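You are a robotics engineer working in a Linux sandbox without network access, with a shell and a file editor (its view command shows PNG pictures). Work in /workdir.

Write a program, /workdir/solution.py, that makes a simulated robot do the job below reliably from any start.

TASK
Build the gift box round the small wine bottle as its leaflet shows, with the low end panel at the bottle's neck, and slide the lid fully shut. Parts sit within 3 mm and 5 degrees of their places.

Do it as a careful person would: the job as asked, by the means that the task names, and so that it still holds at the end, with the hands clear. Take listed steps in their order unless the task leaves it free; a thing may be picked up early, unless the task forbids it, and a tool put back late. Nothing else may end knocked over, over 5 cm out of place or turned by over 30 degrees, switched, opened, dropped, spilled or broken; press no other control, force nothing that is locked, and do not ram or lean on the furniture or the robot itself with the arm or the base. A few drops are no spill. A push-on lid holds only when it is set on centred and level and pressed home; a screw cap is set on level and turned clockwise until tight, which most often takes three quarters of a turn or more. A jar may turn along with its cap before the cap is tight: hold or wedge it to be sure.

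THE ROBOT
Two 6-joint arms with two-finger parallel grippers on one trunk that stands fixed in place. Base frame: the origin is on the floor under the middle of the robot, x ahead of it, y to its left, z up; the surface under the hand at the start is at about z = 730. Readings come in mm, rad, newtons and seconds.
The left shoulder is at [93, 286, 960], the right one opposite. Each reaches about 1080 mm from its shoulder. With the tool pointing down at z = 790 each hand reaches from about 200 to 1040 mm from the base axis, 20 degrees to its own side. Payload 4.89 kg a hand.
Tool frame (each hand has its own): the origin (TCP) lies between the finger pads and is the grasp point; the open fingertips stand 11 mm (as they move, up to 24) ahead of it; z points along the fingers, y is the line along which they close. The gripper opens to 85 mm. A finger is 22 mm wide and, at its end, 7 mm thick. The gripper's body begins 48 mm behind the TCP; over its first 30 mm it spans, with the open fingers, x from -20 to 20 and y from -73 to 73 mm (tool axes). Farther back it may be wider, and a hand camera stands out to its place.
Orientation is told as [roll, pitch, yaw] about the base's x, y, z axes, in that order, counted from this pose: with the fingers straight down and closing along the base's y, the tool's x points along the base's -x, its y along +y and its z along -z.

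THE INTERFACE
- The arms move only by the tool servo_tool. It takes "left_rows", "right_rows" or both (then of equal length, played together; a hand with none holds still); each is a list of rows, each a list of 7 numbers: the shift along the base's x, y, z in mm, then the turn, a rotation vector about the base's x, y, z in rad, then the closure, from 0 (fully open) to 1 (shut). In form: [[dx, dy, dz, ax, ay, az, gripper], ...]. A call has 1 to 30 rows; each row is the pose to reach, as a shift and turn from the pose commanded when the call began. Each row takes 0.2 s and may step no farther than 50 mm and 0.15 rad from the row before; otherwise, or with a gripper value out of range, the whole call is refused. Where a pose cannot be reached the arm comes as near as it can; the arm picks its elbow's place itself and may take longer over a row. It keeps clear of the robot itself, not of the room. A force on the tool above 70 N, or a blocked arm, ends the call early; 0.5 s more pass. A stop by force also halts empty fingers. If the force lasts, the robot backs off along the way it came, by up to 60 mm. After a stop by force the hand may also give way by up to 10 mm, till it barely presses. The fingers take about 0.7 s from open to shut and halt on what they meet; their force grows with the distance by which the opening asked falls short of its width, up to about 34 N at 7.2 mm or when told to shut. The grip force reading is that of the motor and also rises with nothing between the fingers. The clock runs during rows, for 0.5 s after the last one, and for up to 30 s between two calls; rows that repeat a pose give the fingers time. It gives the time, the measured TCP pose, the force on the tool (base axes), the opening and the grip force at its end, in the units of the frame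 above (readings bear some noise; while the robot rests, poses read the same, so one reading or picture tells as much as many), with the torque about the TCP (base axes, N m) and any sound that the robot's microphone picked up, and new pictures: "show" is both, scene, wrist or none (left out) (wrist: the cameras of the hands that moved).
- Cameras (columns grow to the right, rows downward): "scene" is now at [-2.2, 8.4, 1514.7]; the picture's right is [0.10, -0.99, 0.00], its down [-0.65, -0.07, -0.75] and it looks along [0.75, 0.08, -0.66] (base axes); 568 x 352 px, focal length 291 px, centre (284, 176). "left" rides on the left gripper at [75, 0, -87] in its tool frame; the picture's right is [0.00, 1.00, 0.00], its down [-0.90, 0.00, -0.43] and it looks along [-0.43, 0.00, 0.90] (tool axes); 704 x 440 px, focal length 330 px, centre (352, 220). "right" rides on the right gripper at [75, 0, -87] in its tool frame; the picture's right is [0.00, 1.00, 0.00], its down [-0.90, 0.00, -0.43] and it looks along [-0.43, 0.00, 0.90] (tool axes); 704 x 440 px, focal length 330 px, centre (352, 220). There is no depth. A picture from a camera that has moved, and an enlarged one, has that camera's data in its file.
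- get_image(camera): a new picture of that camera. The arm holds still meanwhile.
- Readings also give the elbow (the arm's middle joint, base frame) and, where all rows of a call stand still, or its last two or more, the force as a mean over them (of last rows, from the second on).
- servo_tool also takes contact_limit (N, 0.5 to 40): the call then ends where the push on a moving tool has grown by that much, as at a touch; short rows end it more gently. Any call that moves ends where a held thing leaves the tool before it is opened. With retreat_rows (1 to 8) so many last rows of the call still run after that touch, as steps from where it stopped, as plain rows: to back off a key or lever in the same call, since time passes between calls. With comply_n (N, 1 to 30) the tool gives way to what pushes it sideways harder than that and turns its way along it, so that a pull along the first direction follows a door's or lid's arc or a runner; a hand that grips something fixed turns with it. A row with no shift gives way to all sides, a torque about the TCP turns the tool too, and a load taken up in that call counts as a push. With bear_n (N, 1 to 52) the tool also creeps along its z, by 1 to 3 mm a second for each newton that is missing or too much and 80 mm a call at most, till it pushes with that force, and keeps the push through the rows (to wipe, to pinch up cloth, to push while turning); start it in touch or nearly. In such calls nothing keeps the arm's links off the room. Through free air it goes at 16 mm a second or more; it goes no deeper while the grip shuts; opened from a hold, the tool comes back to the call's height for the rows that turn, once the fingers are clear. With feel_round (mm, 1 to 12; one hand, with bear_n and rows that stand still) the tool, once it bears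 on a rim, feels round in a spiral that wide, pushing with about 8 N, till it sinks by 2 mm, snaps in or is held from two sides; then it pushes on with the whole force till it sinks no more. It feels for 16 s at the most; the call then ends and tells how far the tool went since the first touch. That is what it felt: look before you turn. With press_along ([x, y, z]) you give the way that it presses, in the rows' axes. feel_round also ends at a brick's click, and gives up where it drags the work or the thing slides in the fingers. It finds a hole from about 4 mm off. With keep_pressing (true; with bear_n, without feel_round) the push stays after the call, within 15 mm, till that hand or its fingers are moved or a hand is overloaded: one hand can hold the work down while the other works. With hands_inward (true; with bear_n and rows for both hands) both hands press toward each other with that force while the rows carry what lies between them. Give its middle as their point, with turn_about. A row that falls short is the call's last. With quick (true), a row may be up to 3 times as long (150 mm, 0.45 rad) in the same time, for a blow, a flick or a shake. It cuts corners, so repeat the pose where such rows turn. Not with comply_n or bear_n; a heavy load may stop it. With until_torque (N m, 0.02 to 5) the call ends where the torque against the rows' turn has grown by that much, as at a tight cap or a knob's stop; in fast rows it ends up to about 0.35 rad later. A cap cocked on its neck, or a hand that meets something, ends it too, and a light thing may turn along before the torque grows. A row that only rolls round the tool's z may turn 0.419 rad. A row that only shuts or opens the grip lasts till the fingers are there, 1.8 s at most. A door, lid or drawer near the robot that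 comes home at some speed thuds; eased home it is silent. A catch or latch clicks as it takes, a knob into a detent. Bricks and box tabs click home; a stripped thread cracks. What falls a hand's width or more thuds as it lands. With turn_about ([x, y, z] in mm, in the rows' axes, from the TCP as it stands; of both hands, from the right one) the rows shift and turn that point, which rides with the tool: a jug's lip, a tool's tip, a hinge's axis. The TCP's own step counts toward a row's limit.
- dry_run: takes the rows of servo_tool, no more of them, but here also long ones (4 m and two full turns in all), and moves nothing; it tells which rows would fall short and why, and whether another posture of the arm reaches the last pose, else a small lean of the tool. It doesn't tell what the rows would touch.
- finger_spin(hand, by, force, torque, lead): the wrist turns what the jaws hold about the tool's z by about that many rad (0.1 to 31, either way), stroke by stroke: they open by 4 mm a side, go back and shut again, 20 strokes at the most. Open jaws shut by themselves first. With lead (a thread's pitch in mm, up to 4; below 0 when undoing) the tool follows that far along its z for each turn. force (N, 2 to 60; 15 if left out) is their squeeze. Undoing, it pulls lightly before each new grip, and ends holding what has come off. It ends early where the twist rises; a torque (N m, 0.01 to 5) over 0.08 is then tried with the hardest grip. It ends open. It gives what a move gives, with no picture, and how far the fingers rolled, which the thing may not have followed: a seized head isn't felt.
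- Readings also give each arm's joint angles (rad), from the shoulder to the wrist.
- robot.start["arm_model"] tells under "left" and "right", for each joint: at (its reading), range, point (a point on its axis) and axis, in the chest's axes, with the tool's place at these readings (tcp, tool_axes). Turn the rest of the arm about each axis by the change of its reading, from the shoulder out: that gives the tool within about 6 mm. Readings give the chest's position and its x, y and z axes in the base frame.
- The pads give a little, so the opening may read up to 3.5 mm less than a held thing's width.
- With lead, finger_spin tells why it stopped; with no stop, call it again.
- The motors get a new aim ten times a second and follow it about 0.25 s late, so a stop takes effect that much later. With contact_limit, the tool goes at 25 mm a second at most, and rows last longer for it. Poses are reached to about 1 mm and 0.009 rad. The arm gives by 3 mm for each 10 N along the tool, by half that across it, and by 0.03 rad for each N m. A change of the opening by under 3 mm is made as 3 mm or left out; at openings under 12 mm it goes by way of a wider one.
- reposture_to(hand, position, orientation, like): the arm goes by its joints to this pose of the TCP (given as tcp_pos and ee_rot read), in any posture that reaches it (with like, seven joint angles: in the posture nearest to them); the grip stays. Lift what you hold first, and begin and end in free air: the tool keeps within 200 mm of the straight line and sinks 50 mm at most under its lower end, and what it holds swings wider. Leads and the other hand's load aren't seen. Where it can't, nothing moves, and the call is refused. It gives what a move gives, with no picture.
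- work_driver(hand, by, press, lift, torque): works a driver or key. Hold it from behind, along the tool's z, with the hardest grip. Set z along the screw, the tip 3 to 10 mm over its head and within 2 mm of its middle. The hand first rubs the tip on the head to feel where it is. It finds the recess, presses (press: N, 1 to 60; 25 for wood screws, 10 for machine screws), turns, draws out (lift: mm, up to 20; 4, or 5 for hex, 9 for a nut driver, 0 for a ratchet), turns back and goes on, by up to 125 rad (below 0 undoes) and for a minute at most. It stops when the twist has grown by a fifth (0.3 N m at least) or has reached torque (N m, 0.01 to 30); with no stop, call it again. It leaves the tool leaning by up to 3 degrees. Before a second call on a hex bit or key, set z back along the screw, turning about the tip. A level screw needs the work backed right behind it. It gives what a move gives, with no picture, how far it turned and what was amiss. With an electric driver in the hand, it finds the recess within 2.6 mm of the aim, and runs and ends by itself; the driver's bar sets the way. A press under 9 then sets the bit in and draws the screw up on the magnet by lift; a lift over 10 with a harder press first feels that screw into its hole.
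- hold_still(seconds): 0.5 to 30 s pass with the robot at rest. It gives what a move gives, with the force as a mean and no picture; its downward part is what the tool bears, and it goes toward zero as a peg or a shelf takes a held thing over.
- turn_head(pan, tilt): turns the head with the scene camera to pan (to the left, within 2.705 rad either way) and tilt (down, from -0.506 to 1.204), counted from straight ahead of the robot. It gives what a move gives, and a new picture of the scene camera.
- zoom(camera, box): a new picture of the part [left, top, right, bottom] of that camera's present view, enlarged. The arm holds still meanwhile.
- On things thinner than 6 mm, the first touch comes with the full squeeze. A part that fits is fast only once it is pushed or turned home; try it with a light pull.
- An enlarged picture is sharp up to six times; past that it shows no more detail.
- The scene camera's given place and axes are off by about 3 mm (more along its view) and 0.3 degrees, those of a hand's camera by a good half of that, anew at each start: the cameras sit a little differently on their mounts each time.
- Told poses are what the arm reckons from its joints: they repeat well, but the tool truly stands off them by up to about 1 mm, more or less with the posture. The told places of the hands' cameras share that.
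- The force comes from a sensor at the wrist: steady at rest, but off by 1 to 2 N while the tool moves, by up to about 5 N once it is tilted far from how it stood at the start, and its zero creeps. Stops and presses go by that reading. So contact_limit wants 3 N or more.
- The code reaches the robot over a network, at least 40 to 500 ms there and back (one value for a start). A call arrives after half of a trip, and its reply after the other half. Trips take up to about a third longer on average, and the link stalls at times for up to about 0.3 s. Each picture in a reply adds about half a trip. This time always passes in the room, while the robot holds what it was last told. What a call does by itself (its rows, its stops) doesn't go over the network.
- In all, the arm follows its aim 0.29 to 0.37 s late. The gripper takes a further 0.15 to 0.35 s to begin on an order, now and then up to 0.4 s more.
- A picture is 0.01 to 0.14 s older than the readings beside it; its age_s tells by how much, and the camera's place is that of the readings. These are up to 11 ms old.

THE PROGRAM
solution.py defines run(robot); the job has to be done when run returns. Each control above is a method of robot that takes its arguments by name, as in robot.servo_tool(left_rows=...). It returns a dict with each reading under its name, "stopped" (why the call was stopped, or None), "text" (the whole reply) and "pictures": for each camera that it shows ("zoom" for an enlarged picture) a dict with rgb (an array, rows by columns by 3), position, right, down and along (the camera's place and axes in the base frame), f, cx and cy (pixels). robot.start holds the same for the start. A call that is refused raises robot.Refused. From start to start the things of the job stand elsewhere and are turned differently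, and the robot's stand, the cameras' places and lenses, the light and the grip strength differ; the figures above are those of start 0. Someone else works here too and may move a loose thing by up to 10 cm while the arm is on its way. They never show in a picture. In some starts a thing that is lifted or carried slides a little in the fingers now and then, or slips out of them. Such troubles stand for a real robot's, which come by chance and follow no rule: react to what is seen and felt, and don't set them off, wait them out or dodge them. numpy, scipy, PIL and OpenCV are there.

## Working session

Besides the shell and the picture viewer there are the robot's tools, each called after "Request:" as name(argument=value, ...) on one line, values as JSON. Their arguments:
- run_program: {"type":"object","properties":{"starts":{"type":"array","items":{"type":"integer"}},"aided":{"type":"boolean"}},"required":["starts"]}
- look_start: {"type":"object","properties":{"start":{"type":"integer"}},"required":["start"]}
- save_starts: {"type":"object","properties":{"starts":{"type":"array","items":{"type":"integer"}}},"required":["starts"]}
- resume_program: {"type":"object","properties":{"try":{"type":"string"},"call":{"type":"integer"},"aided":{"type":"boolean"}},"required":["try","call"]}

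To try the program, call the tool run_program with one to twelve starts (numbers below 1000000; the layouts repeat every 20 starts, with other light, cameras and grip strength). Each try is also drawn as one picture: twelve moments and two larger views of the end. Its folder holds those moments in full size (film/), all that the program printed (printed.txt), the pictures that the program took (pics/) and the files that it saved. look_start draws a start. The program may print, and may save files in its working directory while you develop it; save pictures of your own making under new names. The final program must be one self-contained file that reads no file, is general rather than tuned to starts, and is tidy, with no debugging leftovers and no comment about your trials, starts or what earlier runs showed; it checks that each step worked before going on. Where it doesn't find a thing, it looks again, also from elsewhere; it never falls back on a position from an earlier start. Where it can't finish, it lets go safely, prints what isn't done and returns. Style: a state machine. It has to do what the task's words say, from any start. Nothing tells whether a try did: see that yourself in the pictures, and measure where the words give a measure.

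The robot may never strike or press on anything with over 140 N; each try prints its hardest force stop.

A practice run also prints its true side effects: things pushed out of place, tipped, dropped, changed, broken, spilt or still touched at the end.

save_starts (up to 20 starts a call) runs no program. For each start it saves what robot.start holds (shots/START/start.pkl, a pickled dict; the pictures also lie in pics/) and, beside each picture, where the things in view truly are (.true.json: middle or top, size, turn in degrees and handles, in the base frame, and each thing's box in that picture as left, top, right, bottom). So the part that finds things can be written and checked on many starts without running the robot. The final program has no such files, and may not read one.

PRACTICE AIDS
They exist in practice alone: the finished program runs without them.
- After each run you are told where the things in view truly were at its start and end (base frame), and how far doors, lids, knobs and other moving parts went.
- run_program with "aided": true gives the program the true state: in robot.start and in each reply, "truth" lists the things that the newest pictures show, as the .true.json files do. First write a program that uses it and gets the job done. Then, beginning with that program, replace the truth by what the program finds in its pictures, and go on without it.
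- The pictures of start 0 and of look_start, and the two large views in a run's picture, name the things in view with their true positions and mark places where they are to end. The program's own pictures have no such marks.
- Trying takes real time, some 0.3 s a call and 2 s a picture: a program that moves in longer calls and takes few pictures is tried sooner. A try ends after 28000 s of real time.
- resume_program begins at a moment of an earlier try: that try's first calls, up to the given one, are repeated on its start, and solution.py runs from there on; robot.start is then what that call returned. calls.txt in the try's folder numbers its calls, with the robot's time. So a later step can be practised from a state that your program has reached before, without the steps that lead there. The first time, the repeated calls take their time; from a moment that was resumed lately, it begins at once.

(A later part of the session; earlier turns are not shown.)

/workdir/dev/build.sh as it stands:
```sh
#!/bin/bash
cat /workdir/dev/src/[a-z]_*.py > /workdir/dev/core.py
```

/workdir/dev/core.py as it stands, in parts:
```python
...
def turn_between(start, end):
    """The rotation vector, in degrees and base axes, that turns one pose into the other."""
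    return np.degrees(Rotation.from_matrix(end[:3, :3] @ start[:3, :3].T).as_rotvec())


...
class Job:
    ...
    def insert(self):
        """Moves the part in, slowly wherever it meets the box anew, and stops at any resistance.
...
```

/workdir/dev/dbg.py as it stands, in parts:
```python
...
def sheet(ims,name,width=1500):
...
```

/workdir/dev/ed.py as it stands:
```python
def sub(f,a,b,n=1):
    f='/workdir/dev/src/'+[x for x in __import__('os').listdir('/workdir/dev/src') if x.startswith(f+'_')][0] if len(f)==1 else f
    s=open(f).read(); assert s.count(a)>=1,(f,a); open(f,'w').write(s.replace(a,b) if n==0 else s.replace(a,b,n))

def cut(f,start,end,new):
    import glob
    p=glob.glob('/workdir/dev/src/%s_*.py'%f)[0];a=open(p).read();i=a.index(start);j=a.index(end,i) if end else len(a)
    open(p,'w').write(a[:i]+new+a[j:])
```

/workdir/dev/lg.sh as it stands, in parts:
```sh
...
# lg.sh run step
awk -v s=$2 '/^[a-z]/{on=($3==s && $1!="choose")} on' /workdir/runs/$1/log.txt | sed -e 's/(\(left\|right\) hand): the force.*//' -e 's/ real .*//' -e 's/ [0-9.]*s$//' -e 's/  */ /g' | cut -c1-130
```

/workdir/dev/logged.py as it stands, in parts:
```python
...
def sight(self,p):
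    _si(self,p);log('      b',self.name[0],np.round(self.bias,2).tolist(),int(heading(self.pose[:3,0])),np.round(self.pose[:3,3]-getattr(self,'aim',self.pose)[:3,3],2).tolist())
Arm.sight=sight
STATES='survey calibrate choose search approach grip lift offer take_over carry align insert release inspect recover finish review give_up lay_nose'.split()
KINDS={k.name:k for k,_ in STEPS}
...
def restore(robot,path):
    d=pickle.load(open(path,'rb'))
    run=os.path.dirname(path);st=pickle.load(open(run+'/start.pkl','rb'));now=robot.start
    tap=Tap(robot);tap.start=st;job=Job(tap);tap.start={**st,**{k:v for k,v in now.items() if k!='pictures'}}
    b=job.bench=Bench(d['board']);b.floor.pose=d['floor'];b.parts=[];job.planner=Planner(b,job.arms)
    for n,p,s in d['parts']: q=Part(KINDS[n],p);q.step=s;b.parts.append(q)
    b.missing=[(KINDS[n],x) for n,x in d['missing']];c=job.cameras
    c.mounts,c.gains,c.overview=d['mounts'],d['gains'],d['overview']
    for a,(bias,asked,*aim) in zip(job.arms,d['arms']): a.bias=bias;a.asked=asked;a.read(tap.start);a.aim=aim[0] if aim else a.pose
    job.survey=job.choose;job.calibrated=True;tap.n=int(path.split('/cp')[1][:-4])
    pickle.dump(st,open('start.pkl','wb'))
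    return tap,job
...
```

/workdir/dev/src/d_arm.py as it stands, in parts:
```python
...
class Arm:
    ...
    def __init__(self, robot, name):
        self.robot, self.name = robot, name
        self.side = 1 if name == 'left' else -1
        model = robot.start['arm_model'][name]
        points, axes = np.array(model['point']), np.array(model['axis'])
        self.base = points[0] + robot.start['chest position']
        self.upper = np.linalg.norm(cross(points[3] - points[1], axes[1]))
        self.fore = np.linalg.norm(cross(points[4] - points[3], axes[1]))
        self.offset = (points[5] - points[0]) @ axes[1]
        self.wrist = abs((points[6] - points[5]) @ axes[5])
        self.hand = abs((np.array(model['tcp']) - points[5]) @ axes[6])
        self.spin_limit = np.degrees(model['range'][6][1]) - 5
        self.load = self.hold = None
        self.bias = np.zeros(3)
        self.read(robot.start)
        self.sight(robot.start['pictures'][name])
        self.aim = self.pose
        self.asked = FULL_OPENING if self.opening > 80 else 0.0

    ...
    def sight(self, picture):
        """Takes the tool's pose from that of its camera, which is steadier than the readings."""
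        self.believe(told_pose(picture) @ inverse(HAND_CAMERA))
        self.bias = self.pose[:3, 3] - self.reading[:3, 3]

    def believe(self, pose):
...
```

```bash
cd /workdir/dev; sed -i 's/ finish review give_up/ finish give_up/' logged.py; for s in 20 24 28 29; do grep -E "locate|kit|head" ../runs/025_start$s/log.txt | cut -c1-150; done; grep -E "^      [be] l" ../runs/025_start20/log.txt | head -40
```

```text
   1 kit d [-1.6 -2.4 -0. ] [ 0.   0.  -0.2] sup [1.0, 0.0, 1.0]  at [828.4 122.6 749. ] 0.1s
   2 kit d [ 4.9 -3.5 -0. ] [0.  0.  0.3] sup [0.94, 0.98, 1.0, 1.0] [-1.2  0.6 -4.6  1.4  1.2 -0.2] at [833.4 119.1 749. ] 0.3s
   3 kit d [ 0.8  0.9 -0. ] [-0.  -0.  -0.2] sup [1.0, 1.0, 1.0, 1.0] [-0.4 -0.7 -2.9 -0.2  1.6  0.1] at [834.2 119.9 749. ] 0.3s
   4 head d [0. 0. 0.] [0. 0. 0.] sup [1.0, 0.0, 1.0] [-0.2 -1.7  0.6  1.3  1.9 -2.1] at [834.2 119.9 749. ] 0.5s
   5 locate 1 bottle None 0.0 0.1s
   6 locate 1 bottle [ 902.8 -310.3  840. ] [-0. -0.  1.] -0 0.47 0.2s
   7 locate 1 bottle None 0.0 0.0s
   8 locate 1 bottle [ 926.3 -318.4  840. ] [-0. -0.  1.] 5 0.9 0.3s
   9 locate 2 bottle [ 927.4 -319.1  840.2] [-0.  0.  1.] 5 0.86 1.8s
   10 locate 1 foot cradle None 0.0 0.3s
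   11 locate 1 foot cradle None 0.0 0.1s
   12 locate 1 foot cradle None 0.0 0.3s
   13 locate 1 foot cradle [951.3 359.6 755.5] [-0. -0.  1.] 122 0.9 0.3s
   14 locate 2 foot cradle [951.2 359.7 755.6] [-0. -0.  1.] 122 0.87 1.8s
   1 kit d [-0.5  1.2 -0. ] [-0.  0. -0.] sup [1.0, 0.0, 1.0]  at [784.5  16.2 749. ] 0.1s
   2 kit d [-0.7  3.   0. ] [-0.  0.  0.] sup [0.98, 1.0, 1.0, 1.0] [-0.2 -0.3 -0.1  0.2  0.4  0. ] at [783.8  19.2 749. ] 0.3s
   3 kit d [0.4 0.6 0. ] [-0.  -0.   0.2] sup [1.0, 0.98, 1.0, 1.0] [-1.8  1.2  1.6  0.9 -0.5 -0.9] at [784.2  19.8 749. ] 0.3s
   4 head d [0. 0. 0.] [0. 0. 0.] sup [1.0, 0.0, 1.0] [ 2.2 -2.2 -6.1 -1.1 -2.9 -1.3] at [784.2  19.8 749. ] 0.4s
   5 locate 1 bottle None 0.0 0.0s
   6 locate 1 bottle [ 861.6 -361.4  840. ] [-0.  0.  1.] -3 0.79 0.1s
   7 locate 1 bottle None 0.0 0.0s
   8 locate 1 bottle [ 858.1 -360.8  840. ] [0. 0. 1.] -0 0.8 0.3s
   9 locate 2 bottle [ 860.7 -361.4  840.5] [-0.  0.  1.] -2 0.69 1.2s
   10 locate 1 foot cradle [628.2 112.3 755.5] [-0. -0.  1.] 122 0.93 0.3s
   11 locate 1 foot cradle [ 947.9 -597.7  734. ] [ 0.9  0.3 -0. ] 110 0.42 0.8s
   12 locate 1 foot cradle [628.2 112.2 755.5] [-0. -0.  1.] 122 0.94 0.3s
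   13 locate 1 foot cradle [627.6 111.9 755.5] [ 0. -0.  1.] 122 0.89 0.3s
   14 locate 2 foot cradle [627.7 112.3 755.2] [0. 0. 1.] 122 0.88 1.7s
   1 kit d [-4.7 -1.5  0. ] [ 0.  -0.  -0.1] sup [0.71, 0.0, 0.42]  at [795.3  73.5 749. ] 0.1s
   2 kit d [-9.3 -3.3 -0. ] [-0.  -0.  -0.1] sup [0.99, 1.0, 0.99, 1.0] [-1.6 -0.6 -3.2  0.6 -0.1  1.3] at [785.9  70.2 749. ] 0.3s
   3 kit d [ 0.1 -1.3  0. ] [-0.  -0.   0.1] sup [1.0, 1.0, 1.0, 0.99] [-2.  -1.5 -1.  -1.7 -0.2  0.7] at [786.   68.9 749. ] 0.3s
   4 head d [0. 0. 0.] [0. 0. 0.] sup [1.0, 0.0, 1.0] [-0.1 -3.5  3.1 -5.8  2.3 -1.8] at [786.   68.9 749. ] 0.5s
   5 locate 1 bottle None 0.0 0.1s
   6 locate 1 bottle [ 879.8 -347.2  840. ] [-0. -0.  1.] 13 0.9 0.1s
   7 locate 1 bottle None 0.0 0.1s
   8 locate 1 bottle [ 878.7 -345.3  840. ] [ 0. -0.  1.] -0 0.93 0.4s
   9 locate 2 bottle [ 878.3 -346.   840.4] [ 0. -0.  1.] -1 0.7 1.3s
   10 locate 1 foot cradle [622.3 229.2 755.5] [-0.  0.  1.] 69 0.95 0.3s
   11 locate 1 foot cradle [ 722.3 -528.4  734. ] [ 0. -1.  0.] 0 0.37 1.1s
   12 locate 1 foot cradle [622.5 229.3 755.5] [-0.  0.  1.] 69 0.95 0.3s
   13 locate 1 foot cradle [621.7 230.5 755.5] [ 0.  0. -1.] 69 1.0 0.4s
   14 locate 2 foot cradle [621.9 230.4 755.8] [-0. -0.  1.] 69 0.94 1.8s
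   1 kit d [1.  2.1 0. ] [ 0. -0. -0.] sup [0.98, 0.0, 0.96]  at [781.   22.1 749. ] 0.1s
   2 kit d [ 4.5 -1.7  0. ] [-0.   0.   0.1] sup [0.99, 1.0, 1.0, 1.0] [-0.7  0.6 -2.5  1.8 -0.5  2. ] at [785.5  20.4 749. ] 0.3s
   3 kit d [ 0.6 -1.9  0. ] [-0.  -0.  -0.1] sup [1.0, 0.99, 0.98, 0.99] [-0.3 -1.9  2.4 -1.7  0.9  1. ] at [786.1  18.5 749. ] 0.3s
   4 head d [0. 0. 0.] [0. 0. 0.] sup [1.0, 0.0, 1.0] [ 0.5 -1.7  8.4  0.6  1.8 -0.7] at [786.1  18.5 749. ] 0.5s
   5 locate 1 bottle None 0.0 0.1s
   6 locate 1 bottle [ 844.8 -402.   840. ] [-0. -0.  1.] 0 0.43 0.2s
   7 locate 1 bottle None 0.0 0.1s
   8 locate 1 bottle [ 866.9 -411.3  840. ] [-0. -0.  1.] 5 0.87 0.3s
   9 locate 2 bottle [ 867.7 -412.2  840. ] [-0.  0.  1.] 5 0.79 1.6s
   10 locate 1 foot cradle [643.6 175.7 755.5] [ 0. -0.  1.] 140 0.98 0.3s
   11 locate 1 foot cradle None 0.0 0.2s
   12 locate 1 foot cradle [643.6 175.7 755.5] [ 0. -0.  1.] 140 0.97 0.3s
   13 locate 1 foot cradle [642.  177.4 755.5] [-0. -0.  1.] 140 0.9 0.3s
   14 locate 2 foot cradle [642.1 177.5 755.5] [-0.  0.  1.] 140 0.88 1.8s
      b l [-0.28, -0.91, 0.26] -179 [0.0, 0.0, 0.0]
      e l 347 fast [-0.18, 0.19, 0.26] [-0.0, -0.0, 0.1]
      e l 619 fast [0.12, -0.28, -0.49] [0.15, 0.07, -0.15]
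      b l [-0.22, -0.2, 0.38] 158 [0.18, 0.44, -0.37]
      e l 4 fast [-0.32, 0.28, 0.03] [0.26, 0.16, -0.04]
      b l [-0.39, -0.89, 0.05] -126 [-0.49, -0.42, -0.29]
      e l 7 fast [0.16, 0.23, -0.39] [-0.1, 0.13, -0.15]
      b l [-0.43, -0.56, 0.29] 83 [0.11, 0.57, -0.16]
      e l 190 fast [-0.45, 0.62, -0.22] [0.13, 0.08, 0.0]
      b l [-0.51, -0.84, -0.06] 169 [-0.52, 0.34, -0.56]
      e l 429 fast [-0.01, -0.04, -0.26] [-0.01, -0.26, -0.02]
      e l 449 fast [-0.09, -0.23, -0.27] [-0.05, 0.1, -0.04]
      b l [-0.31, -0.86, 0.19] 105 [0.1, -0.26, -0.02]
      e l 110 fast [-0.15, 0.32, -0.38] [-0.16, 0.15, -0.07]
      b l [-0.43, -1.02, 0.58] 76 [-0.27, 0.15, 0.01]
      e l 449 fast [-0.23, -0.89, 0.25] [0.23, -0.17, -0.11]
      b l [-0.01, -0.41, 0.13] 89 [0.2, -0.28, -0.2]
      e l 64 slow [0.52, 0.27, 0.14] [-0.11, -0.13, 0.04]
      e l 0 fast [0.52, 0.27, 0.24] [-0.17, -0.13, -0.07]
      e l 30 slow [0.22, -0.03, -0.16] [-0.11, -0.13, 0.04]
      e l 370 fast [0.33, -0.25, -0.34] [0.0, 0.1, -0.13]
      b l [-0.24, -0.83, 0.35] -90 [0.1, -0.67, -0.12]
```

```bash
cd /workdir/dev; cat > /tmp/e3.py <<'E'
import sys; sys.path.insert(0,'/workdir/dev')
from ed import *
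sub('d',"        self.bias = np.zeros(3)\n","        self.bias, self.sightings = np.zeros(3), 0\n")
sub('d',"        self.bias = self.pose[:3, 3] - self.reading[:3, 3]\n","""        self.sightings += 1
        self.bias = self.bias + (self.pose[:3, 3] - self.reading[:3, 3] - self.bias) / self.sightings
""")
sub('/workdir/dev/logged.py',"a.bias=bias;","a.bias=bias;a.sightings=10;")
sub('/workdir/dev/logged.py',"[:3,3],2).tolist())\nArm.sight","[:3,3],2).tolist(),np.round(turn_between(getattr(self,'aim',self.pose),self.pose),2).tolist())\nArm.sight")
E
python /tmp/e3.py; bash build.sh; sed -i 's/grep -v "^      [be] "//; s/ | cut -c1-130/ | grep -v "^ [be] [lr] " | cut -c1-130/' lg.sh; cat lg.sh
```

```text
#!/bin/bash
# lg.sh run step
awk -v s=$2 '/^[a-z]/{on=($3==s && $1!="choose")} on' /workdir/runs/$1/log.txt | sed -e 's/(\(left\|right\) hand): the force.*//' -e 's/ real .*//' -e 's/ [0-9.]*s$//' -e 's/  */ /g' | grep -v "^ [be] [lr] " | cut -c1-130
```

Request:
run_program(starts=[20,24,28,29])

```text
start 20: the program ran to its end; ended at 2456 s after 648 calls; force stops 0; side effects: none; picture: runs/026_start20/film.png
truly, at the start (base frame, mm): grooved walnut corner post middle [705.0, -95.0, 790.0], turned 0.0 degrees; grooved walnut corner post middle [705.0, -145.0, 790.0], turned -90.0 degrees; grooved walnut corner post middle [705.0, -195.0, 790.0], turned -90.0 degrees; grooved walnut corner post middle [705.0, -245.0, 790.0], turned -180.0 degrees; railed side panel middle [836.0, 420.0, 785.0], turned -90.0 degrees; railed side panel middle [891.0, 420.0, 785.0], turned -90.0 degrees; tall end panel middle [775.0, 356.0, 785.0], turned -90.0 degrees; low end panel middle [775.0, 484.0, 779.0], turned -90.0 degrees; bottle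 neck cradle middle [720.0, 356.0, 766.0], turned -90.0 degrees; small wine bottle middle [927.0, -319.0, 840.0], turned -20.0 degrees; small sliding lid middle [815.0, -166.0, 769.0], turned -90.0 degrees
truly, at the end (base frame, mm): grooved walnut corner post middle [886.0, 228.0, 790.0], turned 180.0 degrees; grooved walnut corner post middle [782.0, 228.0, 790.0], turned -90.0 degrees; grooved walnut corner post middle [782.0, 12.0, 790.0], turned 0.0 degrees; grooved walnut corner post middle [886.0, 12.0, 790.0], turned 90.0 degrees; railed side panel middle [836.0, 420.0, 785.0], turned -90.0 degrees; railed side panel middle [891.0, 420.0, 785.0], turned -90.0 degrees; tall end panel middle [775.0, 356.0, 785.0], turned -90.0 degrees; low end panel middle [775.0, 484.0, 779.0], turned -90.0 degrees; bottle neck cradle middle [675.0, 641.0, 749.0], turned -155.0 degrees; bottle foot cradle middle [834.0, 180.0, 762.0], turned 180.0 degrees; small wine bottle middle [927.0, -319.0, 840.0], turned -20.0 degrees; small sliding lid middle [815.0, -166.0, 769.0], turned -90.0 degrees
Setback: the corner post has not stayed in the box
Setback: the corner post has not stayed in the box
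Setback: the corner post has not stayed in the box
Setback: no grasp suits the corner post
Setback: the corner post is not to be found
Setback: the corner post is not to be found
Setback: no grasp suits the corner post
Setback: the corner post is not to be found
Setback: no grasp suits the corner post
Setback: the corner post is not to be found
Setback: the corner post is not to be found
setbacks [0, 0, 8, 0, 0, 3, 0, 0, 0, 0, 0, 0, 0] real 2898

start 24: the program ran to its end; ended at 1443 s after 472 calls; force stops 0; side effects: none; picture: runs/026_start24/film.png
truly, at the start (base frame, mm): grooved walnut corner post middle [655.0, -195.0, 790.0], turned 0.0 degrees; grooved walnut corner post middle [655.0, -245.0, 790.0], turned -90.0 degrees; grooved walnut corner post middle [655.0, -295.0, 790.0], turned -90.0 degrees; grooved walnut corner post middle [655.0, -345.0, 790.0], turned -180.0 degrees; railed side panel middle [786.0, 320.0, 785.0], turned -90.0 degrees; railed side panel middle [841.0, 320.0, 785.0], turned -90.0 degrees; tall end panel middle [725.0, 256.0, 785.0], turned -90.0 degrees; low end panel middle [725.0, 384.0, 779.0], turned -90.0 degrees; bottle neck cradle middle [670.0, 256.0, 766.0], turned -90.0 degrees; bottle foot cradle middle [629.0, 113.0, 756.0], turned -58.0 degrees; small wine bottle middle [860.0, -361.0, 840.0], turned 89.0 degrees; small sliding lid middle [765.0, -266.0, 769.0], turned -90.0 degrees; teal kit board middle [770.0, 20.0, 748.0], turned -90.0 degrees; mortised gift box floor middle [785.0, 20.0, 749.0], turned -90.0 degrees
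truly, at the end (base frame, mm): grooved walnut corner post middle [789.0, 126.0, 765.0], turned 86.0 degrees; grooved walnut corner post middle [735.0, 121.0, 790.0], turned -89.0 degrees; grooved walnut corner post middle [738.0, -95.0, 790.0], turned 1.0 degrees; grooved walnut corner post middle [841.0, -94.0, 790.0], turned 91.0 degrees; railed side panel middle [786.0, 320.0, 785.0], turned -90.0 degrees; railed side panel middle [892.0, 60.0, 752.0], turned 86.0 degrees; tall end panel middle [725.0, 256.0, 785.0], turned -90.0 degrees; low end panel middle [725.0, 384.0, 779.0], turned -90.0 degrees; bottle foot cradle middle [788.0, 74.0, 762.0], turned -179.0 degrees; small wine bottle middle [789.0, 13.0, 788.0], turned 0.0 degrees; small sliding lid middle [765.0, -266.0, 769.0], turned -90.0 degrees; teal kit board middle [770.0, 20.0, 748.0], turned -90.0 degrees; mortised gift box floor middle [788.0, 13.0, 749.0], turned -89.0 degrees; gift box leaflet middle [1039.0, 245.0, 863.0], turned -90.0 degrees; ice pail leaflet middle [1039.0, -205.0, 863.0], turned -90.0 degrees
Setback: the fingers have missed the side panel
Setback: the fingers have missed the side panel
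Setback: the fingers have missed the side panel
Setback: the fingers have missed the side panel
Setback: the fingers have missed the side panel
step 7 near [0.4 0.2] [0.8, 0.9, 0.8, 0.8]
   (0, 0) fz 0.8 tq -5 S
   (0, 0.5) fz 3.4 tq -18  [1.4 0.7] [0.8, 0.9, 0.8, 0.8]
   (0, -0.5) fz -0.1 tq -0 
   (0, 1) fz 2.7 tq -28  [0.5 0.7] [0.8, 0.9, 0.8, 0.8]
   (0, -1) fz -0.4 tq -2 
   (0, 1.5) fz 2.9 tq -19  [1.1 0.7] [0.8, 0.9, 0.8, 0.8]
   (0, -1.5) fz 0.6 tq -5 
   (1, 0) fz 2.4 tq -18  [0.7 0.9] [0.8, 0.9, 0.8, 0.8]
   (-1, 0) fz 2.5 tq -21  [0.4 0.5] [0.8, 0.9, 0.8, 0.8]
Setback: the corner post does not sit right
Setback: the side panel is not to be found
Setback: the side panel is not to be found
Setback: the corner post is not where it was
Setback: no grasp suits the corner post
Setback: no grasp suits the corner post
setbacks [5, 0, 0, 0, 0, 0, 0, 6, 0, 0, 0, 0, 0] real 1791

start 28: the program ran to its end; ended at 275 s after 144 calls; force stops 0; side effects: none; picture: runs/026_start28/film.png
truly, at the start (base frame, mm): grooved walnut corner post middle [655.0, -145.0, 790.0], turned 0.0 degrees; grooved walnut corner post middle [655.0, -195.0, 790.0], turned -90.0 degrees; grooved walnut corner post middle [655.0, -245.0, 790.0], turned -90.0 degrees; grooved walnut corner post middle [655.0, -295.0, 790.0], turned -180.0 degrees; railed side panel middle [786.0, 370.0, 785.0], turned -90.0 degrees; railed side panel middle [841.0, 370.0, 785.0], turned -90.0 degrees; tall end panel middle [725.0, 306.0, 785.0], turned -90.0 degrees; low end panel middle [725.0, 434.0, 779.0], turned -90.0 degrees; bottle neck cradle middle [670.0, 306.0, 766.0], turned -90.0 degrees; bottle foot cradle middle [621.0, 230.0, 756.0], turned -111.0 degrees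; small wine bottle middle [878.0, -346.0, 840.0], turned -146.0 degrees; small sliding lid middle [765.0, -216.0, 769.0], turned -90.0 degrees; teal kit board middle [770.0, 70.0, 748.0], turned -90.0 degrees; gift box leaflet middle [1039.0, 295.0, 863.0], turned -90.0 degrees; mortised gift box floor middle [785.0, 70.0, 749.0], turned -90.0 degrees
truly, at the end (base frame, mm): grooved walnut corner post middle [839.0, 177.0, 790.0], turned 179.0 degrees; grooved walnut corner post middle [655.0, -195.0, 790.0], turned -90.0 degrees; grooved walnut corner post middle [655.0, -245.0, 790.0], turned -90.0 degrees; grooved walnut corner post middle [830.0, -39.0, 790.0], turned 87.0 degrees; small wine bottle middle [878.0, -346.0, 840.0], turned -146.0 degrees; small sliding lid middle [765.0, -216.0, 769.0], turned -90.0 degrees; mortised gift box floor middle [783.0, 72.0, 749.0], turned -92.0 degrees; teal kit board middle [770.0, 70.0, 748.0], turned -90.0 degrees; ice pail leaflet middle [1039.0, -155.0, 863.0], turned -90.0 degrees
Setback: the fingers have missed the corner post
Setback: the fingers have missed the corner post
Setback: the fingers have missed the corner post
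Setback: the fingers have missed the corner post
Setback: the fingers have missed the corner post
Setback: the fingers have missed the corner post
Setback: the fingers have missed the corner post
Setback: the fingers have missed the corner post
Setback: the fingers have missed the corner post
Setback: the fingers have missed the corner post
Setback: the fingers have missed the corner post
setbacks [0, 0, 11, 0, 0, 0, 0, 0, 0, 0, 0, 0, 0] real 433

start 29: the program ran to its end; ended at 691 s after 423 calls; force stops 0; side effects: none; picture: runs/026_start29/film.png
truly, at the start (base frame, mm): grooved walnut corner post middle [655.0, -195.0, 790.0], turned 0.0 degrees; grooved walnut corner post middle [655.0, -245.0, 790.0], turned -90.0 degrees; grooved walnut corner post middle [655.0, -295.0, 790.0], turned -90.0 degrees; grooved walnut corner post middle [655.0, -345.0, 790.0], turned -180.0 degrees; railed side panel middle [786.0, 320.0, 785.0], turned -90.0 degrees; railed side panel middle [841.0, 320.0, 785.0], turned -90.0 degrees; tall end panel middle [725.0, 256.0, 785.0], turned -90.0 degrees; low end panel middle [725.0, 384.0, 779.0], turned -90.0 degrees; bottle neck cradle middle [670.0, 256.0, 766.0], turned -90.0 degrees; bottle foot cradle middle [642.0, 177.0, 756.0], turned -40.0 degrees; small wine bottle middle [866.0, -411.0, 840.0], turned 67.0 degrees; small sliding lid middle [765.0, -266.0, 769.0], turned -90.0 degrees; teal kit board middle [770.0, 20.0, 748.0], turned -90.0 degrees; mortised gift box floor middle [785.0, 20.0, 749.0], turned -90.0 degrees; gift box leaflet middle [1039.0, 245.0, 863.0], turned -90.0 degrees
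truly, at the end (base frame, mm): grooved walnut corner post middle [837.0, 128.0, 790.0], turned 180.0 degrees; grooved walnut corner post middle [733.0, 128.0, 790.0], turned -90.0 degrees; grooved walnut corner post middle [733.0, -88.0, 790.0], turned 0.0 degrees; grooved walnut corner post middle [837.0, -88.0, 790.0], turned 90.0 degrees; railed side panel middle [738.0, 20.0, 794.0], turned -90.0 degrees; railed side panel middle [832.0, 20.0, 794.0], turned 90.0 degrees; tall end panel middle [785.0, 128.0, 794.0], turned 0.0 degrees; low end panel middle [785.0, -88.0, 788.0], turned -180.0 degrees; bottle neck cradle middle [785.0, -52.0, 767.0], turned -180.0 degrees; small wine bottle middle [785.0, 21.0, 788.0], turned -180.0 degrees; small sliding lid middle [785.0, 15.0, 831.0], turned -90.0 degrees
step 7 near [0.9 0.1] [0.8, 0.9, 0.8, 0.9]
   (0, 0) fz -0.6 tq -13 
   (0, 0.5) fz 0.6 tq -4 
   (0, -0.5) fz 1.2 tq 3  [0.6 0.2] [0.8, 0.9, 0.9, 0.8]
   (0, 1) fz 0.8 tq -10 
   (0, -1) fz 2.9 tq -33  [0.4 0.5] [0.8, 0.9, 0.9, 0.9]
   (0, 1.5) fz 2.9 tq 23  [0.5 0.4] [0.7, 0.9, 0.8, 0.9]
   (0, -1.5) fz 0.8 tq 13 
   (1, 0) fz 0.2 tq 8 
   (-1, 0) fz -0.6 tq 3 
step 8 near [0.2 0.1] [0.9, 0.8, 0.8, 0.9]
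   (0, 0) fz -1.1 tq -3 
   (0, 0.7) fz -0.5 tq -10 
   (0, -0.7) fz 0.6 tq -3 
step 9 near [0.3 0.1] [0.7, 0.9, 1.0, 0.9]
   (0, 0) fz 4.7 tq 9  [0.5 0. ] [0.6, 0.9, 1.0, 0.9]
   (0, 0.5) fz 4.1 tq 9  [0.5 0.2] [0.8, 0.9, 1.0, 0.9]
   (0, -0.5) fz 4.1 tq 11  [0.3 0. ] [0.7, 0.9, 1.0, 0.9]
   (0, 1) fz 3.2 tq 1  [0.2 0.1] [0.8, 0.9, 1.0, 0.9]
   (0, -1) fz 3.0 tq 12  [0.3 0.1] [0.7, 0.9, 1.0, 0.9]
   (0, 1.5) fz 1.9 tq -3  [0.3 0.2] [0.9, 0.9, 1.0, 0.9]
   (0, -1.5) fz -0.2 tq 6 S
   (1, 0) fz 0.7 tq -0 
   (-1, 0) fz -0.3 tq 11 
step 10 near [0.1 0.1] [0.8, 0.7, 1.0, 0.7]
   (0, 0) fz -1.0 tq 5 
   (0, 0.7) fz 4.7 tq 7  [0.1 0.1] [0.8, 0.7, 1.0, 0.8]
   (0, -0.7) fz 0.1 tq 2 
The gift box is built and its lid is shut.
setbacks [0, 0, 0, 0, 0, 0, 0, 0, 0, 0, 0, 0, 0] real 1080
```

```bash
cd /workdir/dev; awk '/^align step 1/{on=1} on' ../runs/026_start28/log.txt | head -60 | sed -e 's/ real .*//' -e 's/  */ /g' | cut -c1-200
```

```text
align step 1 call 67 t 152
 b r [0.72, -0.23, 0.38] 177 [0.42, 0.04, 0.2] [-0.13, 0.09, -0.09]
 19 box d [ 0.8 -1.2 -0.2] [ 0. -0.1 0. ] sup [0.97, 1.0] 0.94 at [784.1 70.8 749.3] 0.1s
 20 held d [ 0. -0.7 0.1] [ 0.2 -0. 0. ] sup [0.88, 0.89] 0.89 at [830.9 -39.1 820.4] 0.1s
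 f [829.9 -38.8 858.4] [ 0.5 -0.8 0. ] [12. 7. 3.]
 e r 0 slow [-0.28, 0.25, 0.39] [0.15, 0.2, -0.12]
insert step 1 call 70 t 154
 ! 71 stopped in row 17 (right hand): the force on the tool changed by as much as was asked; the commanded pose now lies on th []
 f [830.3 -39.1 828.9] [ 0.7 -0.1 1.1] [7. 6. 4.]
 e r 0 fast [0.0, 0.0, 0.0] [0.0, 0.0, 0.0]
 short 0.4
release step 1 call 72 t 159
 e r 0 fast [0.0, 0.0, 0.0] [0.0, 0.0, 0.0]
 e r 64 fast [-0.35, 0.05, 0.3] [0.0, 0.0, 0.0]
inspect step 1 call 74 t 163
 b r [0.74, -0.21, 0.38] 177 [-0.16, 0.22, 0.39] [-0.09, -0.07, 0.04]
 20 box d [-0. 0.2 0.1] [0. 0. 0.] sup [0.89, 0.99] 0.9 at [784.1 70.9 749.4] 0.1s
 21 seated d [-0.1 0.1 0.2] [ 0. -0.2 -0.2] sup [0.95, 0.94] 0.95 at [831.2 -39.2 790.7] 0.1s
 built [(0, 0.8, 251)]
choose step 1 call 76 t 163
 e r 703 fast [-0.46, -0.31, -0.12] [0.05, 0.1, -0.1]
 plan corner post left cost 1.7 [ 0. 0. 72.9] [ 0. -0. -1.] w 18.0 38.0 True
approach step 2 call 77 t 170
 e l 872 fast [-2.79, -1.4, -2.91] [0.52, 0.52, 0.33]
 b l [0.29, 0.59, 0.14] -179 [-2.87, -1.36, -2.73] [0.43, 0.38, 0.36]
 22 loose d [0. 0.5 0.2] [-0.2 0.1 -2.4] sup [0.78, 0.75] 0.77 at [ 655.2 -195.2 790.5] 0.1s
grip step 2 call 81 t 177
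 f [ 653.2 -197.2 826.2] [-0.1 0. 0.2] [-1. 0. 0.]
 e l 64 slow [-1.82, -1.55, -2.81] [0.76, 0.37, 0.11]
 e l 0 fast [-1.82, -1.55, -2.71] [0.76, 0.37, 0.11]
 e l 64 fast [-2.26, -1.7, -2.61] [0.76, 0.37, 0.11]
 SETBACK the fingers have missed the corner post
recover step 2 call 84 t 185
choose step 2 call 84 t 185
 plan corner post left cost 1.7 [ 0. 0. 72.9] [ 0. -0. -1.] w 18.0 38.0 True
approach step 2 call 84 t 185
 e l 0 fast [-2.26, -1.7, -2.71] [0.76, 0.37, 0.11]
 b l [0.29, 0.6, 0.14] 177 [-2.36, -1.63, -2.62] [0.68, 0.3, 0.25]
 23 loose d [-0.1 -0.1 0.1] [-0.1 -0. -0.1] sup [0.71, 0.84] 0.78 at [ 655.2 -195.3 790.6] 0.1s
grip step 2 call 87 t 186
 f [ 653.1 -197.1 826.6] [ 0.3 -0.1 0.4] [ 0. 5. -1.]
 e l 64 slow [-1.82, -1.45, -2.53] [0.91, 0.4, 0.24]
 e l 0 fast [-1.72, -1.45, -2.43] [0.91, 0.4, 0.24]
 e l 64 fast [-2.42, -1.97, -2.83] [0.91, 0.4, 0.24]
 SETBACK the fingers have missed the corner post
recover step 2 call 90 t 194
choose step 2 call 90 t 194
 plan corner post left cost 1.7 [ 0. 0. 72.9] [ 0. -0. -1.] w 18.0 38.0 True
approach step 2 call 90 t 194
 e l 0 fast [-2.42, -1.97, -2.93] [0.91, 0.4, 0.24]
 b l [0.27, 0.61, 0.16] 177 [-2.62, -1.8, -2.75] [0.83, 0.34, 0.38]
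 24 loose d [-0.1 -0. 0.1] [-0. -0. 0.] sup [0.71, 0.85] 0.79 at [ 655.1 -195.3 790.7] 0.1s
grip step 2 call 93 t 195
 f [ 652.4 -197. 826. ] [-0.3 0.6 -0.3] [-9. -4. -2.]
 e l 64 slow [-2.44, -1.35, -3.23] [0.94, 0.42, 0.2]
 e l 0 fast [-2.34, -1.35, -3.13] [0.94, 0.42, 0.2]
 e l 64 fast [-2.43, -1.71, -2.93] [0.94, 0.42, 0.2]
 SETBACK the fingers have missed the corner post
recover step 2 call 96 t 203
choose step 2 call 96 t 203
```

```bash
cd /workdir/dev; awk '/^align step 0/{on=1} on' ../runs/026_start28/log.txt | head -24 | sed -e 's/ real .*//' -e 's/  */ /g' | cut -c1-200; grep -h "commanded pose" -r ../runs/0*/printed.txt | cut -c1-300 | sort | uniq -c | sort -rn | head -5; grep -h "^   !" ../runs/0*/log.txt | sed -e 's/^   ! [0-9]* //' -e 's/row [0-9]*//' -e 's/left\|right//' | sort | uniq -c | sort -rn | head -12
```

```text
align step 0 call 46 t 100
 b l [0.3, 0.6, 0.15] -90 [-0.11, -0.31, 0.3] [-0.18, 0.06, -0.07]
 15 box d [-0.6 1.3 0.4] [0. 0. 0.] sup [0.96, 1.0] 0.99 at [785.6 70.1 749.4] 0.2s
 16 held d [ 0.6 -2. 2. ] [-0. 0.2 0.1] sup [0.83, 0.89] 0.87 at [839. 174.2 822. ] 0.1s
 f [837.1 179.6 857.2] [-0.6 -0.1 0.2] [ 1. -8. -1.]
 e l 3 slow [-0.1, 0.36, 0.13] [-0.21, 0.29, -0.18]
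 b l [0.32, 0.59, 0.13] -90 [0.14, 0.28, 0.01] [-0.25, 0.18, -0.06]
 16 box d [0.1 0.1 0.1] [-0. 0. -0.] sup [0.99, 1.0] 1.0 at [785.7 70.2 749.5] 0.1s
 17 held d [ 0. -0. 0.1] [0. 0. 0.1] sup [0.9, 0.89] 0.9 at [838. 178. 820.3] 0.1s
 f [837.1 179.6 857.2] [-0.7 -0.1 0.2] [ 1. -9. -1.]
 e l 0 slow [-0.19, 0.23, 0.14] [-0.16, 0.29, -0.09]
insert step 0 call 52 t 103
 ! 53 stopped in row 13 (left hand): the force on the tool changed by as much as was asked; the commanded pose now lies on the []
 f [837.2 179.7 833.8] [-0.2 0.2 -0.6] [-3. -2. -2.]
 e l 0 fast [0.1, 0.0, 0.3] [0.0, 0.0, 0.0]
 e l 0 slow [1.4, -2.5, -5.8] [0.51, -0.92, 0.12]
 short 0.4
release step 0 call 55 t 125
 e l 0 fast [-0.1, -0.3, 0.1] [0.06, -0.0, 0.0]
 e l 65 fast [-1.86, -1.17, -2.39] [-0.51, 0.52, -0.0]
inspect step 0 call 57 t 129
 b l [0.3, 0.59, 0.12] -90 [-2.11, -1.27, -2.53] [-0.51, 0.43, 0.04]
 17 box d [-2.3 1.8 -0. ] [ 0. -0. -2.3] sup [0.97, 0.99] 0.98 at [783.4 72. 749.4] 0.1s
 18 seated d [-0. 0.1 0.3] [ 0.1 -0.1 0.8] sup [0.9, 0.9] 0.9 at [840. 177.6 791.2] 0.1s
      1 insert 94.3 right [683.  12. 803.] [682.9, 12.1, 797.0] [0.014, -0.002, 1.566] [0.1, -0.1, 1.4] [0.0, 0.01, 0.0] 18.1 stopped in row 4 (right hand): the force on the tool changed by as much as was asked; the commanded pose now lies on the row's line, as far along as the tool got ['stops so far: 1, t
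      1 insert 72.6 right [683. 228. 803.] [682.7, 227.9, 800.8] [0.012, -0.002, 1.567] [0.5, 0.2, 1.0] [-0.03, 0.02, 0.0] 18.1 stopped in row 4 (right hand): the force on the tool changed by as much as was asked; the commanded pose now lies on the row's line, as far along as the tool got ['stops so far: 1,
      1 insert 19.9 right [787. 228. 803.] [757.4, 152.6, 815.2] [0.0, -0.002, 1.569] [-0.2, 0.1, 1.6] [-0.05, -0.02, 0.0] 18.1 stopped in row 4 (right hand): the force on the tool changed by as much as was asked; the commanded pose now lies on the row's line, as far along as the tool got ["stopped in row 4
      1 insert 143.5 left [735.  180.  765.5] [735.1, 180.1, 780.2] [0.092, -0.016, 1.585] [-0.1, -0.5, 1.0] [0.06, 0.04, 0.01] 0.0 stopped in row 3 (left hand): the force on the tool changed by as much as was asked; the commanded pose now lies on the row's line, as far along as the tool got ['stops so far:
      1 grip 134.2 left [548. 511. 753.] [549.4, 514.0, 769.5] [0.092, -0.015, 0.133] [-0.3, -2.2, 5.2] [-0.03, -0.03, 0.03] 3.6 stopped in row 2 (left hand): the force on the tool passed its limit at 70 N (the readings are from after the stop); the commanded pose is now the measured one ['stops so far: 3, 
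     62 stopped in  ( hand): the force on the tool changed by as much as was asked; the commanded pose now lies on the []
     31 stopped in  ( hand): the force on the tool changed by as much as was asked; the commanded pose now lies on th []
     28 stopped in  ( hand): the force on the tool changed by as much as was asked; the commanded pose now lies on the  []
      8 stopped in  ( hand): it sank and bears again, or is held from two sides; the commanded pose is now the measure []
      1 stopped in  ( hand): the held thing left the tool; the commanded pose is now the measured one []
      1 stopped in  ( hand): the held thing left the tool; the commanded pose is now the measured one ['heard: thud']
      1 stopped in  ( hand): the force on the tool changed by as muc []
      1 stopped in  ( hand): it sank and bears again, or is held from two sides; the commanded pose is now the measured []
```

```bash
cd /workdir/dev; ./lg.sh 026_start24 7 | tail -n +95 | cut -c1-120 | tail -42 | head -36; grep -n "SETBACK\|^choose" ../runs/026_start20/log.txt | cut -c1-70 | head -30
```

```text
recover step 7 call 265 t 552
 f [834.4 16.3 928.3] [ 0.7 -0.8 -0.3] [11. 17. -3.]
29:choose step 0 call 24 t 66 real 82
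40:choose step 0 call 31 t 79 real 103
52:choose step 0 call 39 t 96 real 127
86:choose step 0 call 54 t 134 real 193
121:choose step 1 call 70 t 175 real 261
156:choose step 2 call 86 t 217 real 328
191:choose step 3 call 102 t 256 real 395
226:choose step 4 call 118 t 300 real 457
248:  SETBACK the corner post has not stayed in the box
252:choose step 5 call 128 t 325 real 482
264:choose step 2 call 136 t 357 real 537
271:choose step 2 call 141 t 377 real 555
284:choose step 2 call 150 t 399 real 577
335:choose step 2 call 177 t 468 real 655
358:  SETBACK the corner post has not stayed in the box
362:choose step 5 call 190 t 510 real 704
380:choose step 2 call 206 t 578 real 833
387:choose step 2 call 211 t 597 real 854
400:choose step 2 call 221 t 620 real 876
451:choose step 2 call 248 t 692 real 960
474:  SETBACK the corner post has not stayed in the box
478:choose step 5 call 261 t 732 real 1004
490:choose step 2 call 271 t 774 real 1074
497:choose step 2 call 276 t 791 real 1089
510:choose step 2 call 286 t 814 real 1108
511:  SETBACK no grasp suits the corner post
513:choose step 2 call 286 t 814 real 1108
596:  SETBACK the corner post is not to be found
598:choose step 2 call 349 t 1086 real 1396
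678:  SETBACK the corner post is not to be found
```

```bash
cd /workdir/dev; c(){ sed -e 's/ real .*//' -e 's/  */ /g' -e 's/(\(left\|right\) hand).*//' | grep -v "^ [e] " | cut -c1-135; }; sed -n 228,250p ../runs/026_start20/log.txt | c; echo; n=$(grep -n "does not sit" ../runs/026_start24/log.txt | head -1 | cut -d: -f1); sed -n $((n-22)),$((n+8))p ../runs/026_start24/log.txt | c
```

```text
approach step 5 call 118 t 300
 b l [-0.35, -0.68, 0.07] -179 [0.01, 0.25, -0.11] [-0.11, -0.13, 0.09]
 30 loose d [-0.6 -0.8 0.4] [ 0.2 -0. 0.2] sup [0.88, 0.9] 0.89 at [718.5 355.2 765.9] 0.1s
grip step 5 call 121 t 306
 f [718.8 356.2 783.1] [0.4 0.1 0.4] [-2. 7. 0.]
 opening 43.9
lift step 5 call 123 t 314
 f [718.9 356. 813.4] [ 0.2 -0.4 -0.1] [ 6. 3. -1.]
carry step 5 call 124 t 316
align step 5 call 125 t 322
 b l [-0.34, -0.68, 0.06] -90 [-0.06, -0.26, -0.13] [-0.12, 0.11, -0.13]
 30 box d [ 0.5 -0.2 0.2] [0. 0. 0.] sup [0.78, 0.87] 0.78 at [833.3 119. 749.5] 0.3s
 31 held d [-0. 0.2 0.5] [-0. -0. -0.] sup [0.87, 0.35] 0.88 at [832.6 47.1 796.8] 0.1s
 32 seated d [-0.1 -3.1 0. ] [ 5.3 -0.1 0. ] sup [0.0, 0.27] 0.27 at [781.3 223.8 791. ] 0.1s
 built [(0, 0.9, 178), (3, 0.9, 249), (1, 0.9, 235), (4, 0.8, 121)]
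 SETBACK the corner post has not stayed in the box
recover step 5 call 127 t 322
 f [832.4 47.6 813.6] [ 0.3 -0.3 0.7] [ 6. 4. -2.]

 49 held d [-0.1 0. -0.3] [ 0.9 0.2 -0. ] sup [0.99, 0.88] 0.9 at [834.4 14.9 873.5] 0.2s
 f [834.7 15. 910.6] [ 0.6 -0.1 -0.2] [ 4. 12. -1.]
 f [834.6 14.8 906.1] [ 0.8 -0.9 2.2] [25. 15. 0.]
 f [834.4 15.2 911.1] [ 0.7 -0.5 -0.5] [10. 12. -3.]
 b l [0.05, -0.88, -0.03] 91 [0.04, 0.59, -0.05] [0.01, 0.26, 0.41]
 49 box d [-0. 0.2 -0.1] [-0. -0. -0.] sup [0.81, 0.94] 0.85 at [787.1 12.7 749.2] 0.3s
 50 held d [ 0. 0. -0.] [0.5 0. 0. ] sup [1.0, 0.89] 0.92 at [834.2 12.8 873.7] 0.2s
 f [834.6 16.2 911.1] [-0.1 0.1 -0.6] [ 0. 1. -1.]
insert step 7 call 262 t 550
 f [834.3 16.5 902. ] [ 0.9 -0.7 1.5] [21. 14. -1.]
 short 70.5
align step 7 call 263 t 552
 b l [0.06, -0.88, -0.02] 91 [0.06, 0.16, 0.55] [0.3, 0.3, 0.41]
 50 box d [-0.1 -0.1 0. ] [0. 0. 0.] sup [0.94, 0.94] 0.84 at [786.9 12.6 749.2] 0.2s
 51 held d [0.1 0.9 0.4] [ 2.9 -0. 0. ] sup [0.99, 0.91] 0.93 at [834.1 14.6 865.1] 0.1s
 52 seated d [ 0.9 1.5 -1.6] [-2.5 1.6 0.1] sup [0.0, 0.79] 0.79 at [838.5 122.8 788.8] 0.1s
 built [(2, 0.9, 97), (3, 0.8, 220), (1, 0.8, 103), (5, 1.0, 51), (6, 0.7, 121), (4, 1.0, 30)]
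 SETBACK the corner post does not sit right
recover step 7 call 265 t 552
 f [834.4 16.3 928.3] [ 0.7 -0.8 -0.3] [11. 17. -3.]
choose step 7 call 266 t 556
 ! 268 stopped in row 10 
 f [904.8 62.2 817.1] [ 0.9 -0.3 1.4] [-9. 13. 2.]
```

```bash
cd /workdir/dev; ls ../runs/026_start20 | grep -E "m03[2-9]|m04[0-3]" | grep jpg | tr '\n' ' '; sed -n 252,283p ../runs/026_start20/log.txt | grep -v "^      [eb] " | sed -e 's/ real .*//' -e 's/  */ /g' | cut -c1-140; python -c "
import cv2,glob
from dbg import *
sheet([cv2.imread(f) for f in ['../runs/026_start20/m031_held.jpg','../runs/026_start20/m032_seated.jpg']+sorted(glob.glob('../runs/026_start20/m03[3-9]_locate.jpg'))[-2:]],'/tmp/a.png',1500)"
```

```text
m032_seated.jpg m033_locate.jpg m034_locate.jpg m035_locate.jpg m036_locate.jpg m037_locate.jpg m038_locate.jpg m040_locate.jpg m041_locate.jpg m042_locate.jpg m043_loose.jpg choose step 5 call 128 t 325
search step 2 call 128 t 325
 33 locate 1 corner post [773.5 224.1 797.8] [0. 0. 1.] -75 0.65 2.4s
 34 locate 1 corner post [1021.1 -92.3 771.7] [ 0. 0. -1.] 71 0.53 6.1s
 35 locate 1 corner post [773.7 225.8 797.7] [-0. -0. 1.] -91 0.78 2.3s
 36 locate 1 corner post [780. 226. 797.7] [-0. -0. 1.] -90 0.9 1.9s
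 37 locate 2 corner post [781.6 228.7 797.9] [ 0. 0. -1.] 0 0.65 7.0s
choose step 2 call 136 t 357
 ! 138 stopped in row 8 (left hand): the force on the tool changed by as much as was asked; the commanded pose now lies on the []
 f [673.8 641.1 766.1] [0.4 0. 1.4] [1. 5. 1.]
choose step 2 call 141 t 377
search step 2 call 141 t 377
 38 locate 1 neck cradle [863.4 10.1 778. ] [-1. -0.2 0. ] 88 0.55 0.3s
 39 locate 1 neck cradle None 0.0 0.1s
 40 locate 1 neck cradle [674.3 642.2 748.5] [ 0. -0. 1.] 116 0.87 0.4s
 41 locate 1 neck cradle [673.9 640. 748.5] [-0. -0. 1.] 115 0.86 0.2s
 42 locate 2 neck cradle [674.2 640. 746.9] [-0. 0. 1.] 115 0.84 1.5s
```

View /tmp/a.png

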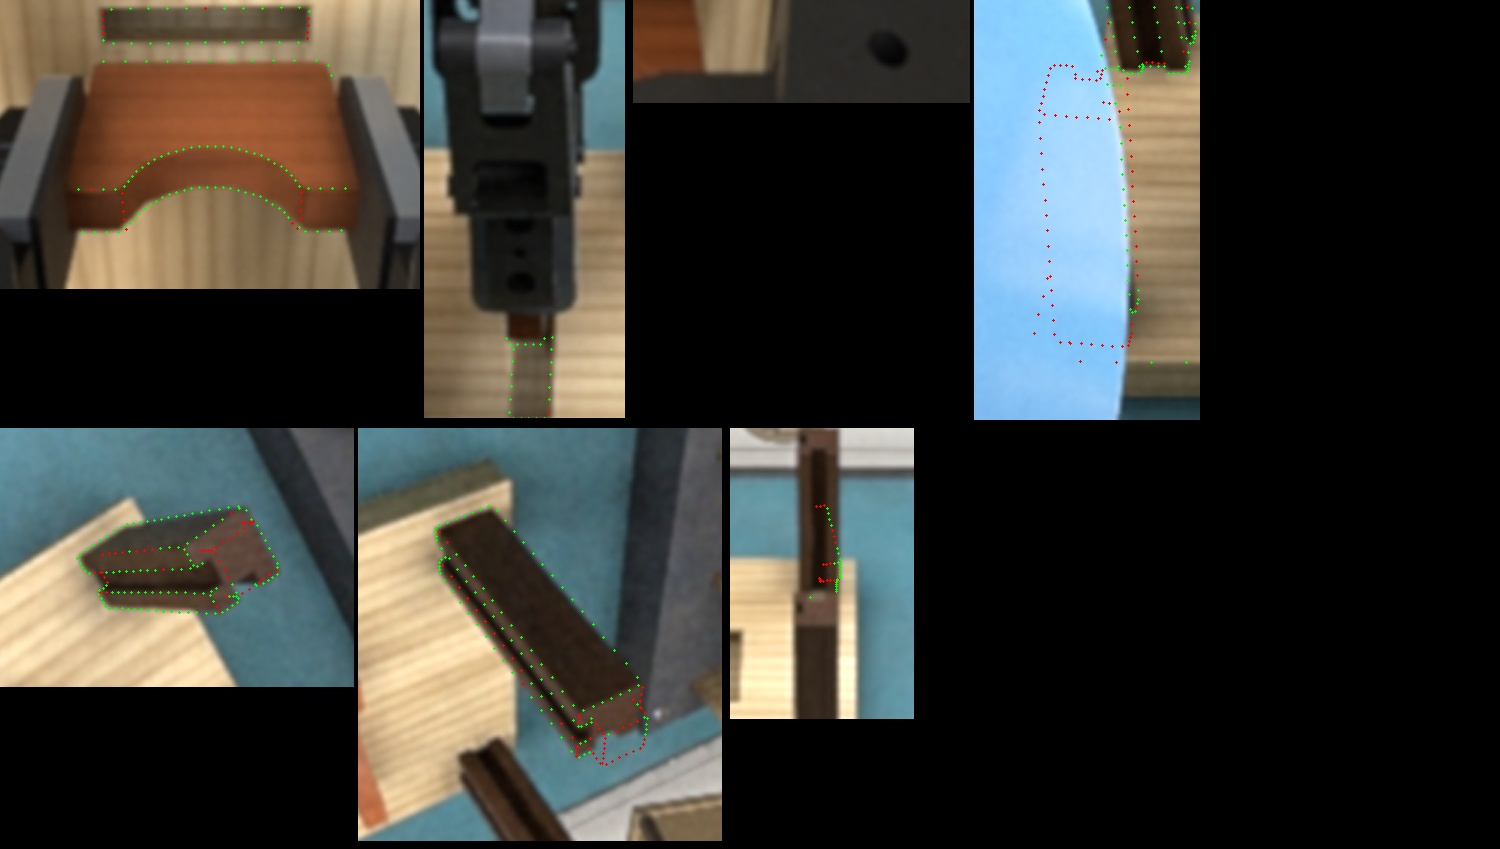

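```bash
cd /workdir/dev; c(){ sed -e 's/ real .*//' -e 's/  */ /g' | grep -v "^ [eb] " | cut -c1-135; }; for f in $(grep -l "left the tool\|slipped out" ../runs/0*/log.txt); do echo $f; grep -B7 -A8 "slipped out" $f | c | head -16; done; grep -A40 "^search step 0" ../runs/026_start24/log.txt | grep "locate.*side" | head -14 | c
```

```text
../runs/019_start13/log.txt
grip step 3 call 72 t 139
 f [ 555.3 -346.1 828.7] [ 0.2 -1.4 0.2] [19. 3. 1.]
 opening 17.9
lift step 3 call 74 t 145
 f [ 555.5 -346.1 859. ] [ 0.3 -1. -0.1] [15. 4. -1.]
carry step 3 call 75 t 147
 ! 76 stopped in row 6 (right hand): the held thing left the tool; the commanded pose is now the measured one []
 SETBACK the corner post has slipped out of the fingers
recover step 3 call 77 t 150
choose step 3 call 77 t 150
search step 3 call 77 t 150
 17 locate corner post (array([ 564.6, -277.7, 764.6]), array([ 0.1, 1. , -0. ]), np.float64(-6.0)) 0.92 4.0s
choose step 3 call 79 t 154
 plan corner post right cost 12.0 [ 0. -20.3 69.4] [ 0. 0.9 -0.4] w 18.0 38.0 True
approach step 3 call 79 t 154
 18 loose d [-0.1 -0.2 0.1] [-0.1 -0.2 0.2] sup [0.78, 0.87] 0.83 at [ 564.5 -277.8 764.7] 0.1s
../runs/021_start23/log.txt
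grip step 4 call 170 t 376
 f [568.6 161.2 771.2] [-0.2 -0.5 0.9] [ 8. -2. 0.]
 opening 70.0
lift step 4 call 172 t 383
 f [568.2 161.2 801.3] [-0.2 0.1 0.1] [-2. -1. -1.]
carry step 4 call 173 t 385
 ! 174 stopped in row 13 (left hand): the held thing left the tool; the commanded pose is now the measured one ['heard: thud']
 SETBACK the foot cradle has slipped out of the fingers
recover step 4 call 175 t 390
choose step 4 call 175 t 390
search step 4 call 175 t 390
 27 locate foot cradle (array([620.5, 165.9, 755.9]), array([-0., -0., 1.]), np.float64(103.0)) 0.97 0.3s
choose step 4 call 177 t 394
 plan foot cradle left cost 1.2 [ 0. 0. 26.2] [ 0. -0. -1.] w 70.0 85.0 True
approach step 4 call 177 t 394
 28 loose d [ 0.4 0.1 -0.4] [-0.2 -0.1 -0. ] sup [0.99, 0.99] 0.99 at [620.9 166. 755.5] 0.1s
 53 locate 1 side panel None 0.0 3.7s
 54 locate 1 side panel [ 620.4 -256.6 780. ] [ 0. -0. -1.] 90 0.46 6.2s
 55 locate 1 side panel [763.4 310.5 805. ] [0. 0. 1.] -91 0.72 1.8s
 56 locate 1 side panel [973.9 144.9 738. ] [-1. 0. 0.] 88 0.47 1.6s
 57 locate 2 side panel [886.7 58.8 755.4] [-0.9 0.1 0.3] 85 0.47 8.4s
 58 locate 1 side panel [897.8 59.2 750. ] [-1. 0.1 -0. ] 87 0.59 4.7s
 59 locate 2 side panel [896.9 60.4 757.1] [-1. 0. 0.] 87 0.34 10.2s
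 60 locate 1 side panel None 0.0 3.5s
 61 locate 1 side panel [951. 107.6 768. ] [0. 0. 1.] 74 0.47 2.8s
 62 locate 2 side panel [970.7 154.7 768.1] [0. 0. 1.] -90 0.46 10.3s
 63 locate 1 side panel [743. 11.2 794. ] [-0. 0. 1.] 88 0.34 2.9s
 64 locate 1 side panel [974.9 211.2 738. ] [ 1. -0. -0.] -92 0.4 1.0s
 65 locate 2 side panel [969.2 208.2 768. ] [0. 0. 1.] -88 0.27 5.7s
 66 locate 1 side panel [740.6 8.1 794. ] [-0. -0. 1.] 95 0.42 1.3s
```

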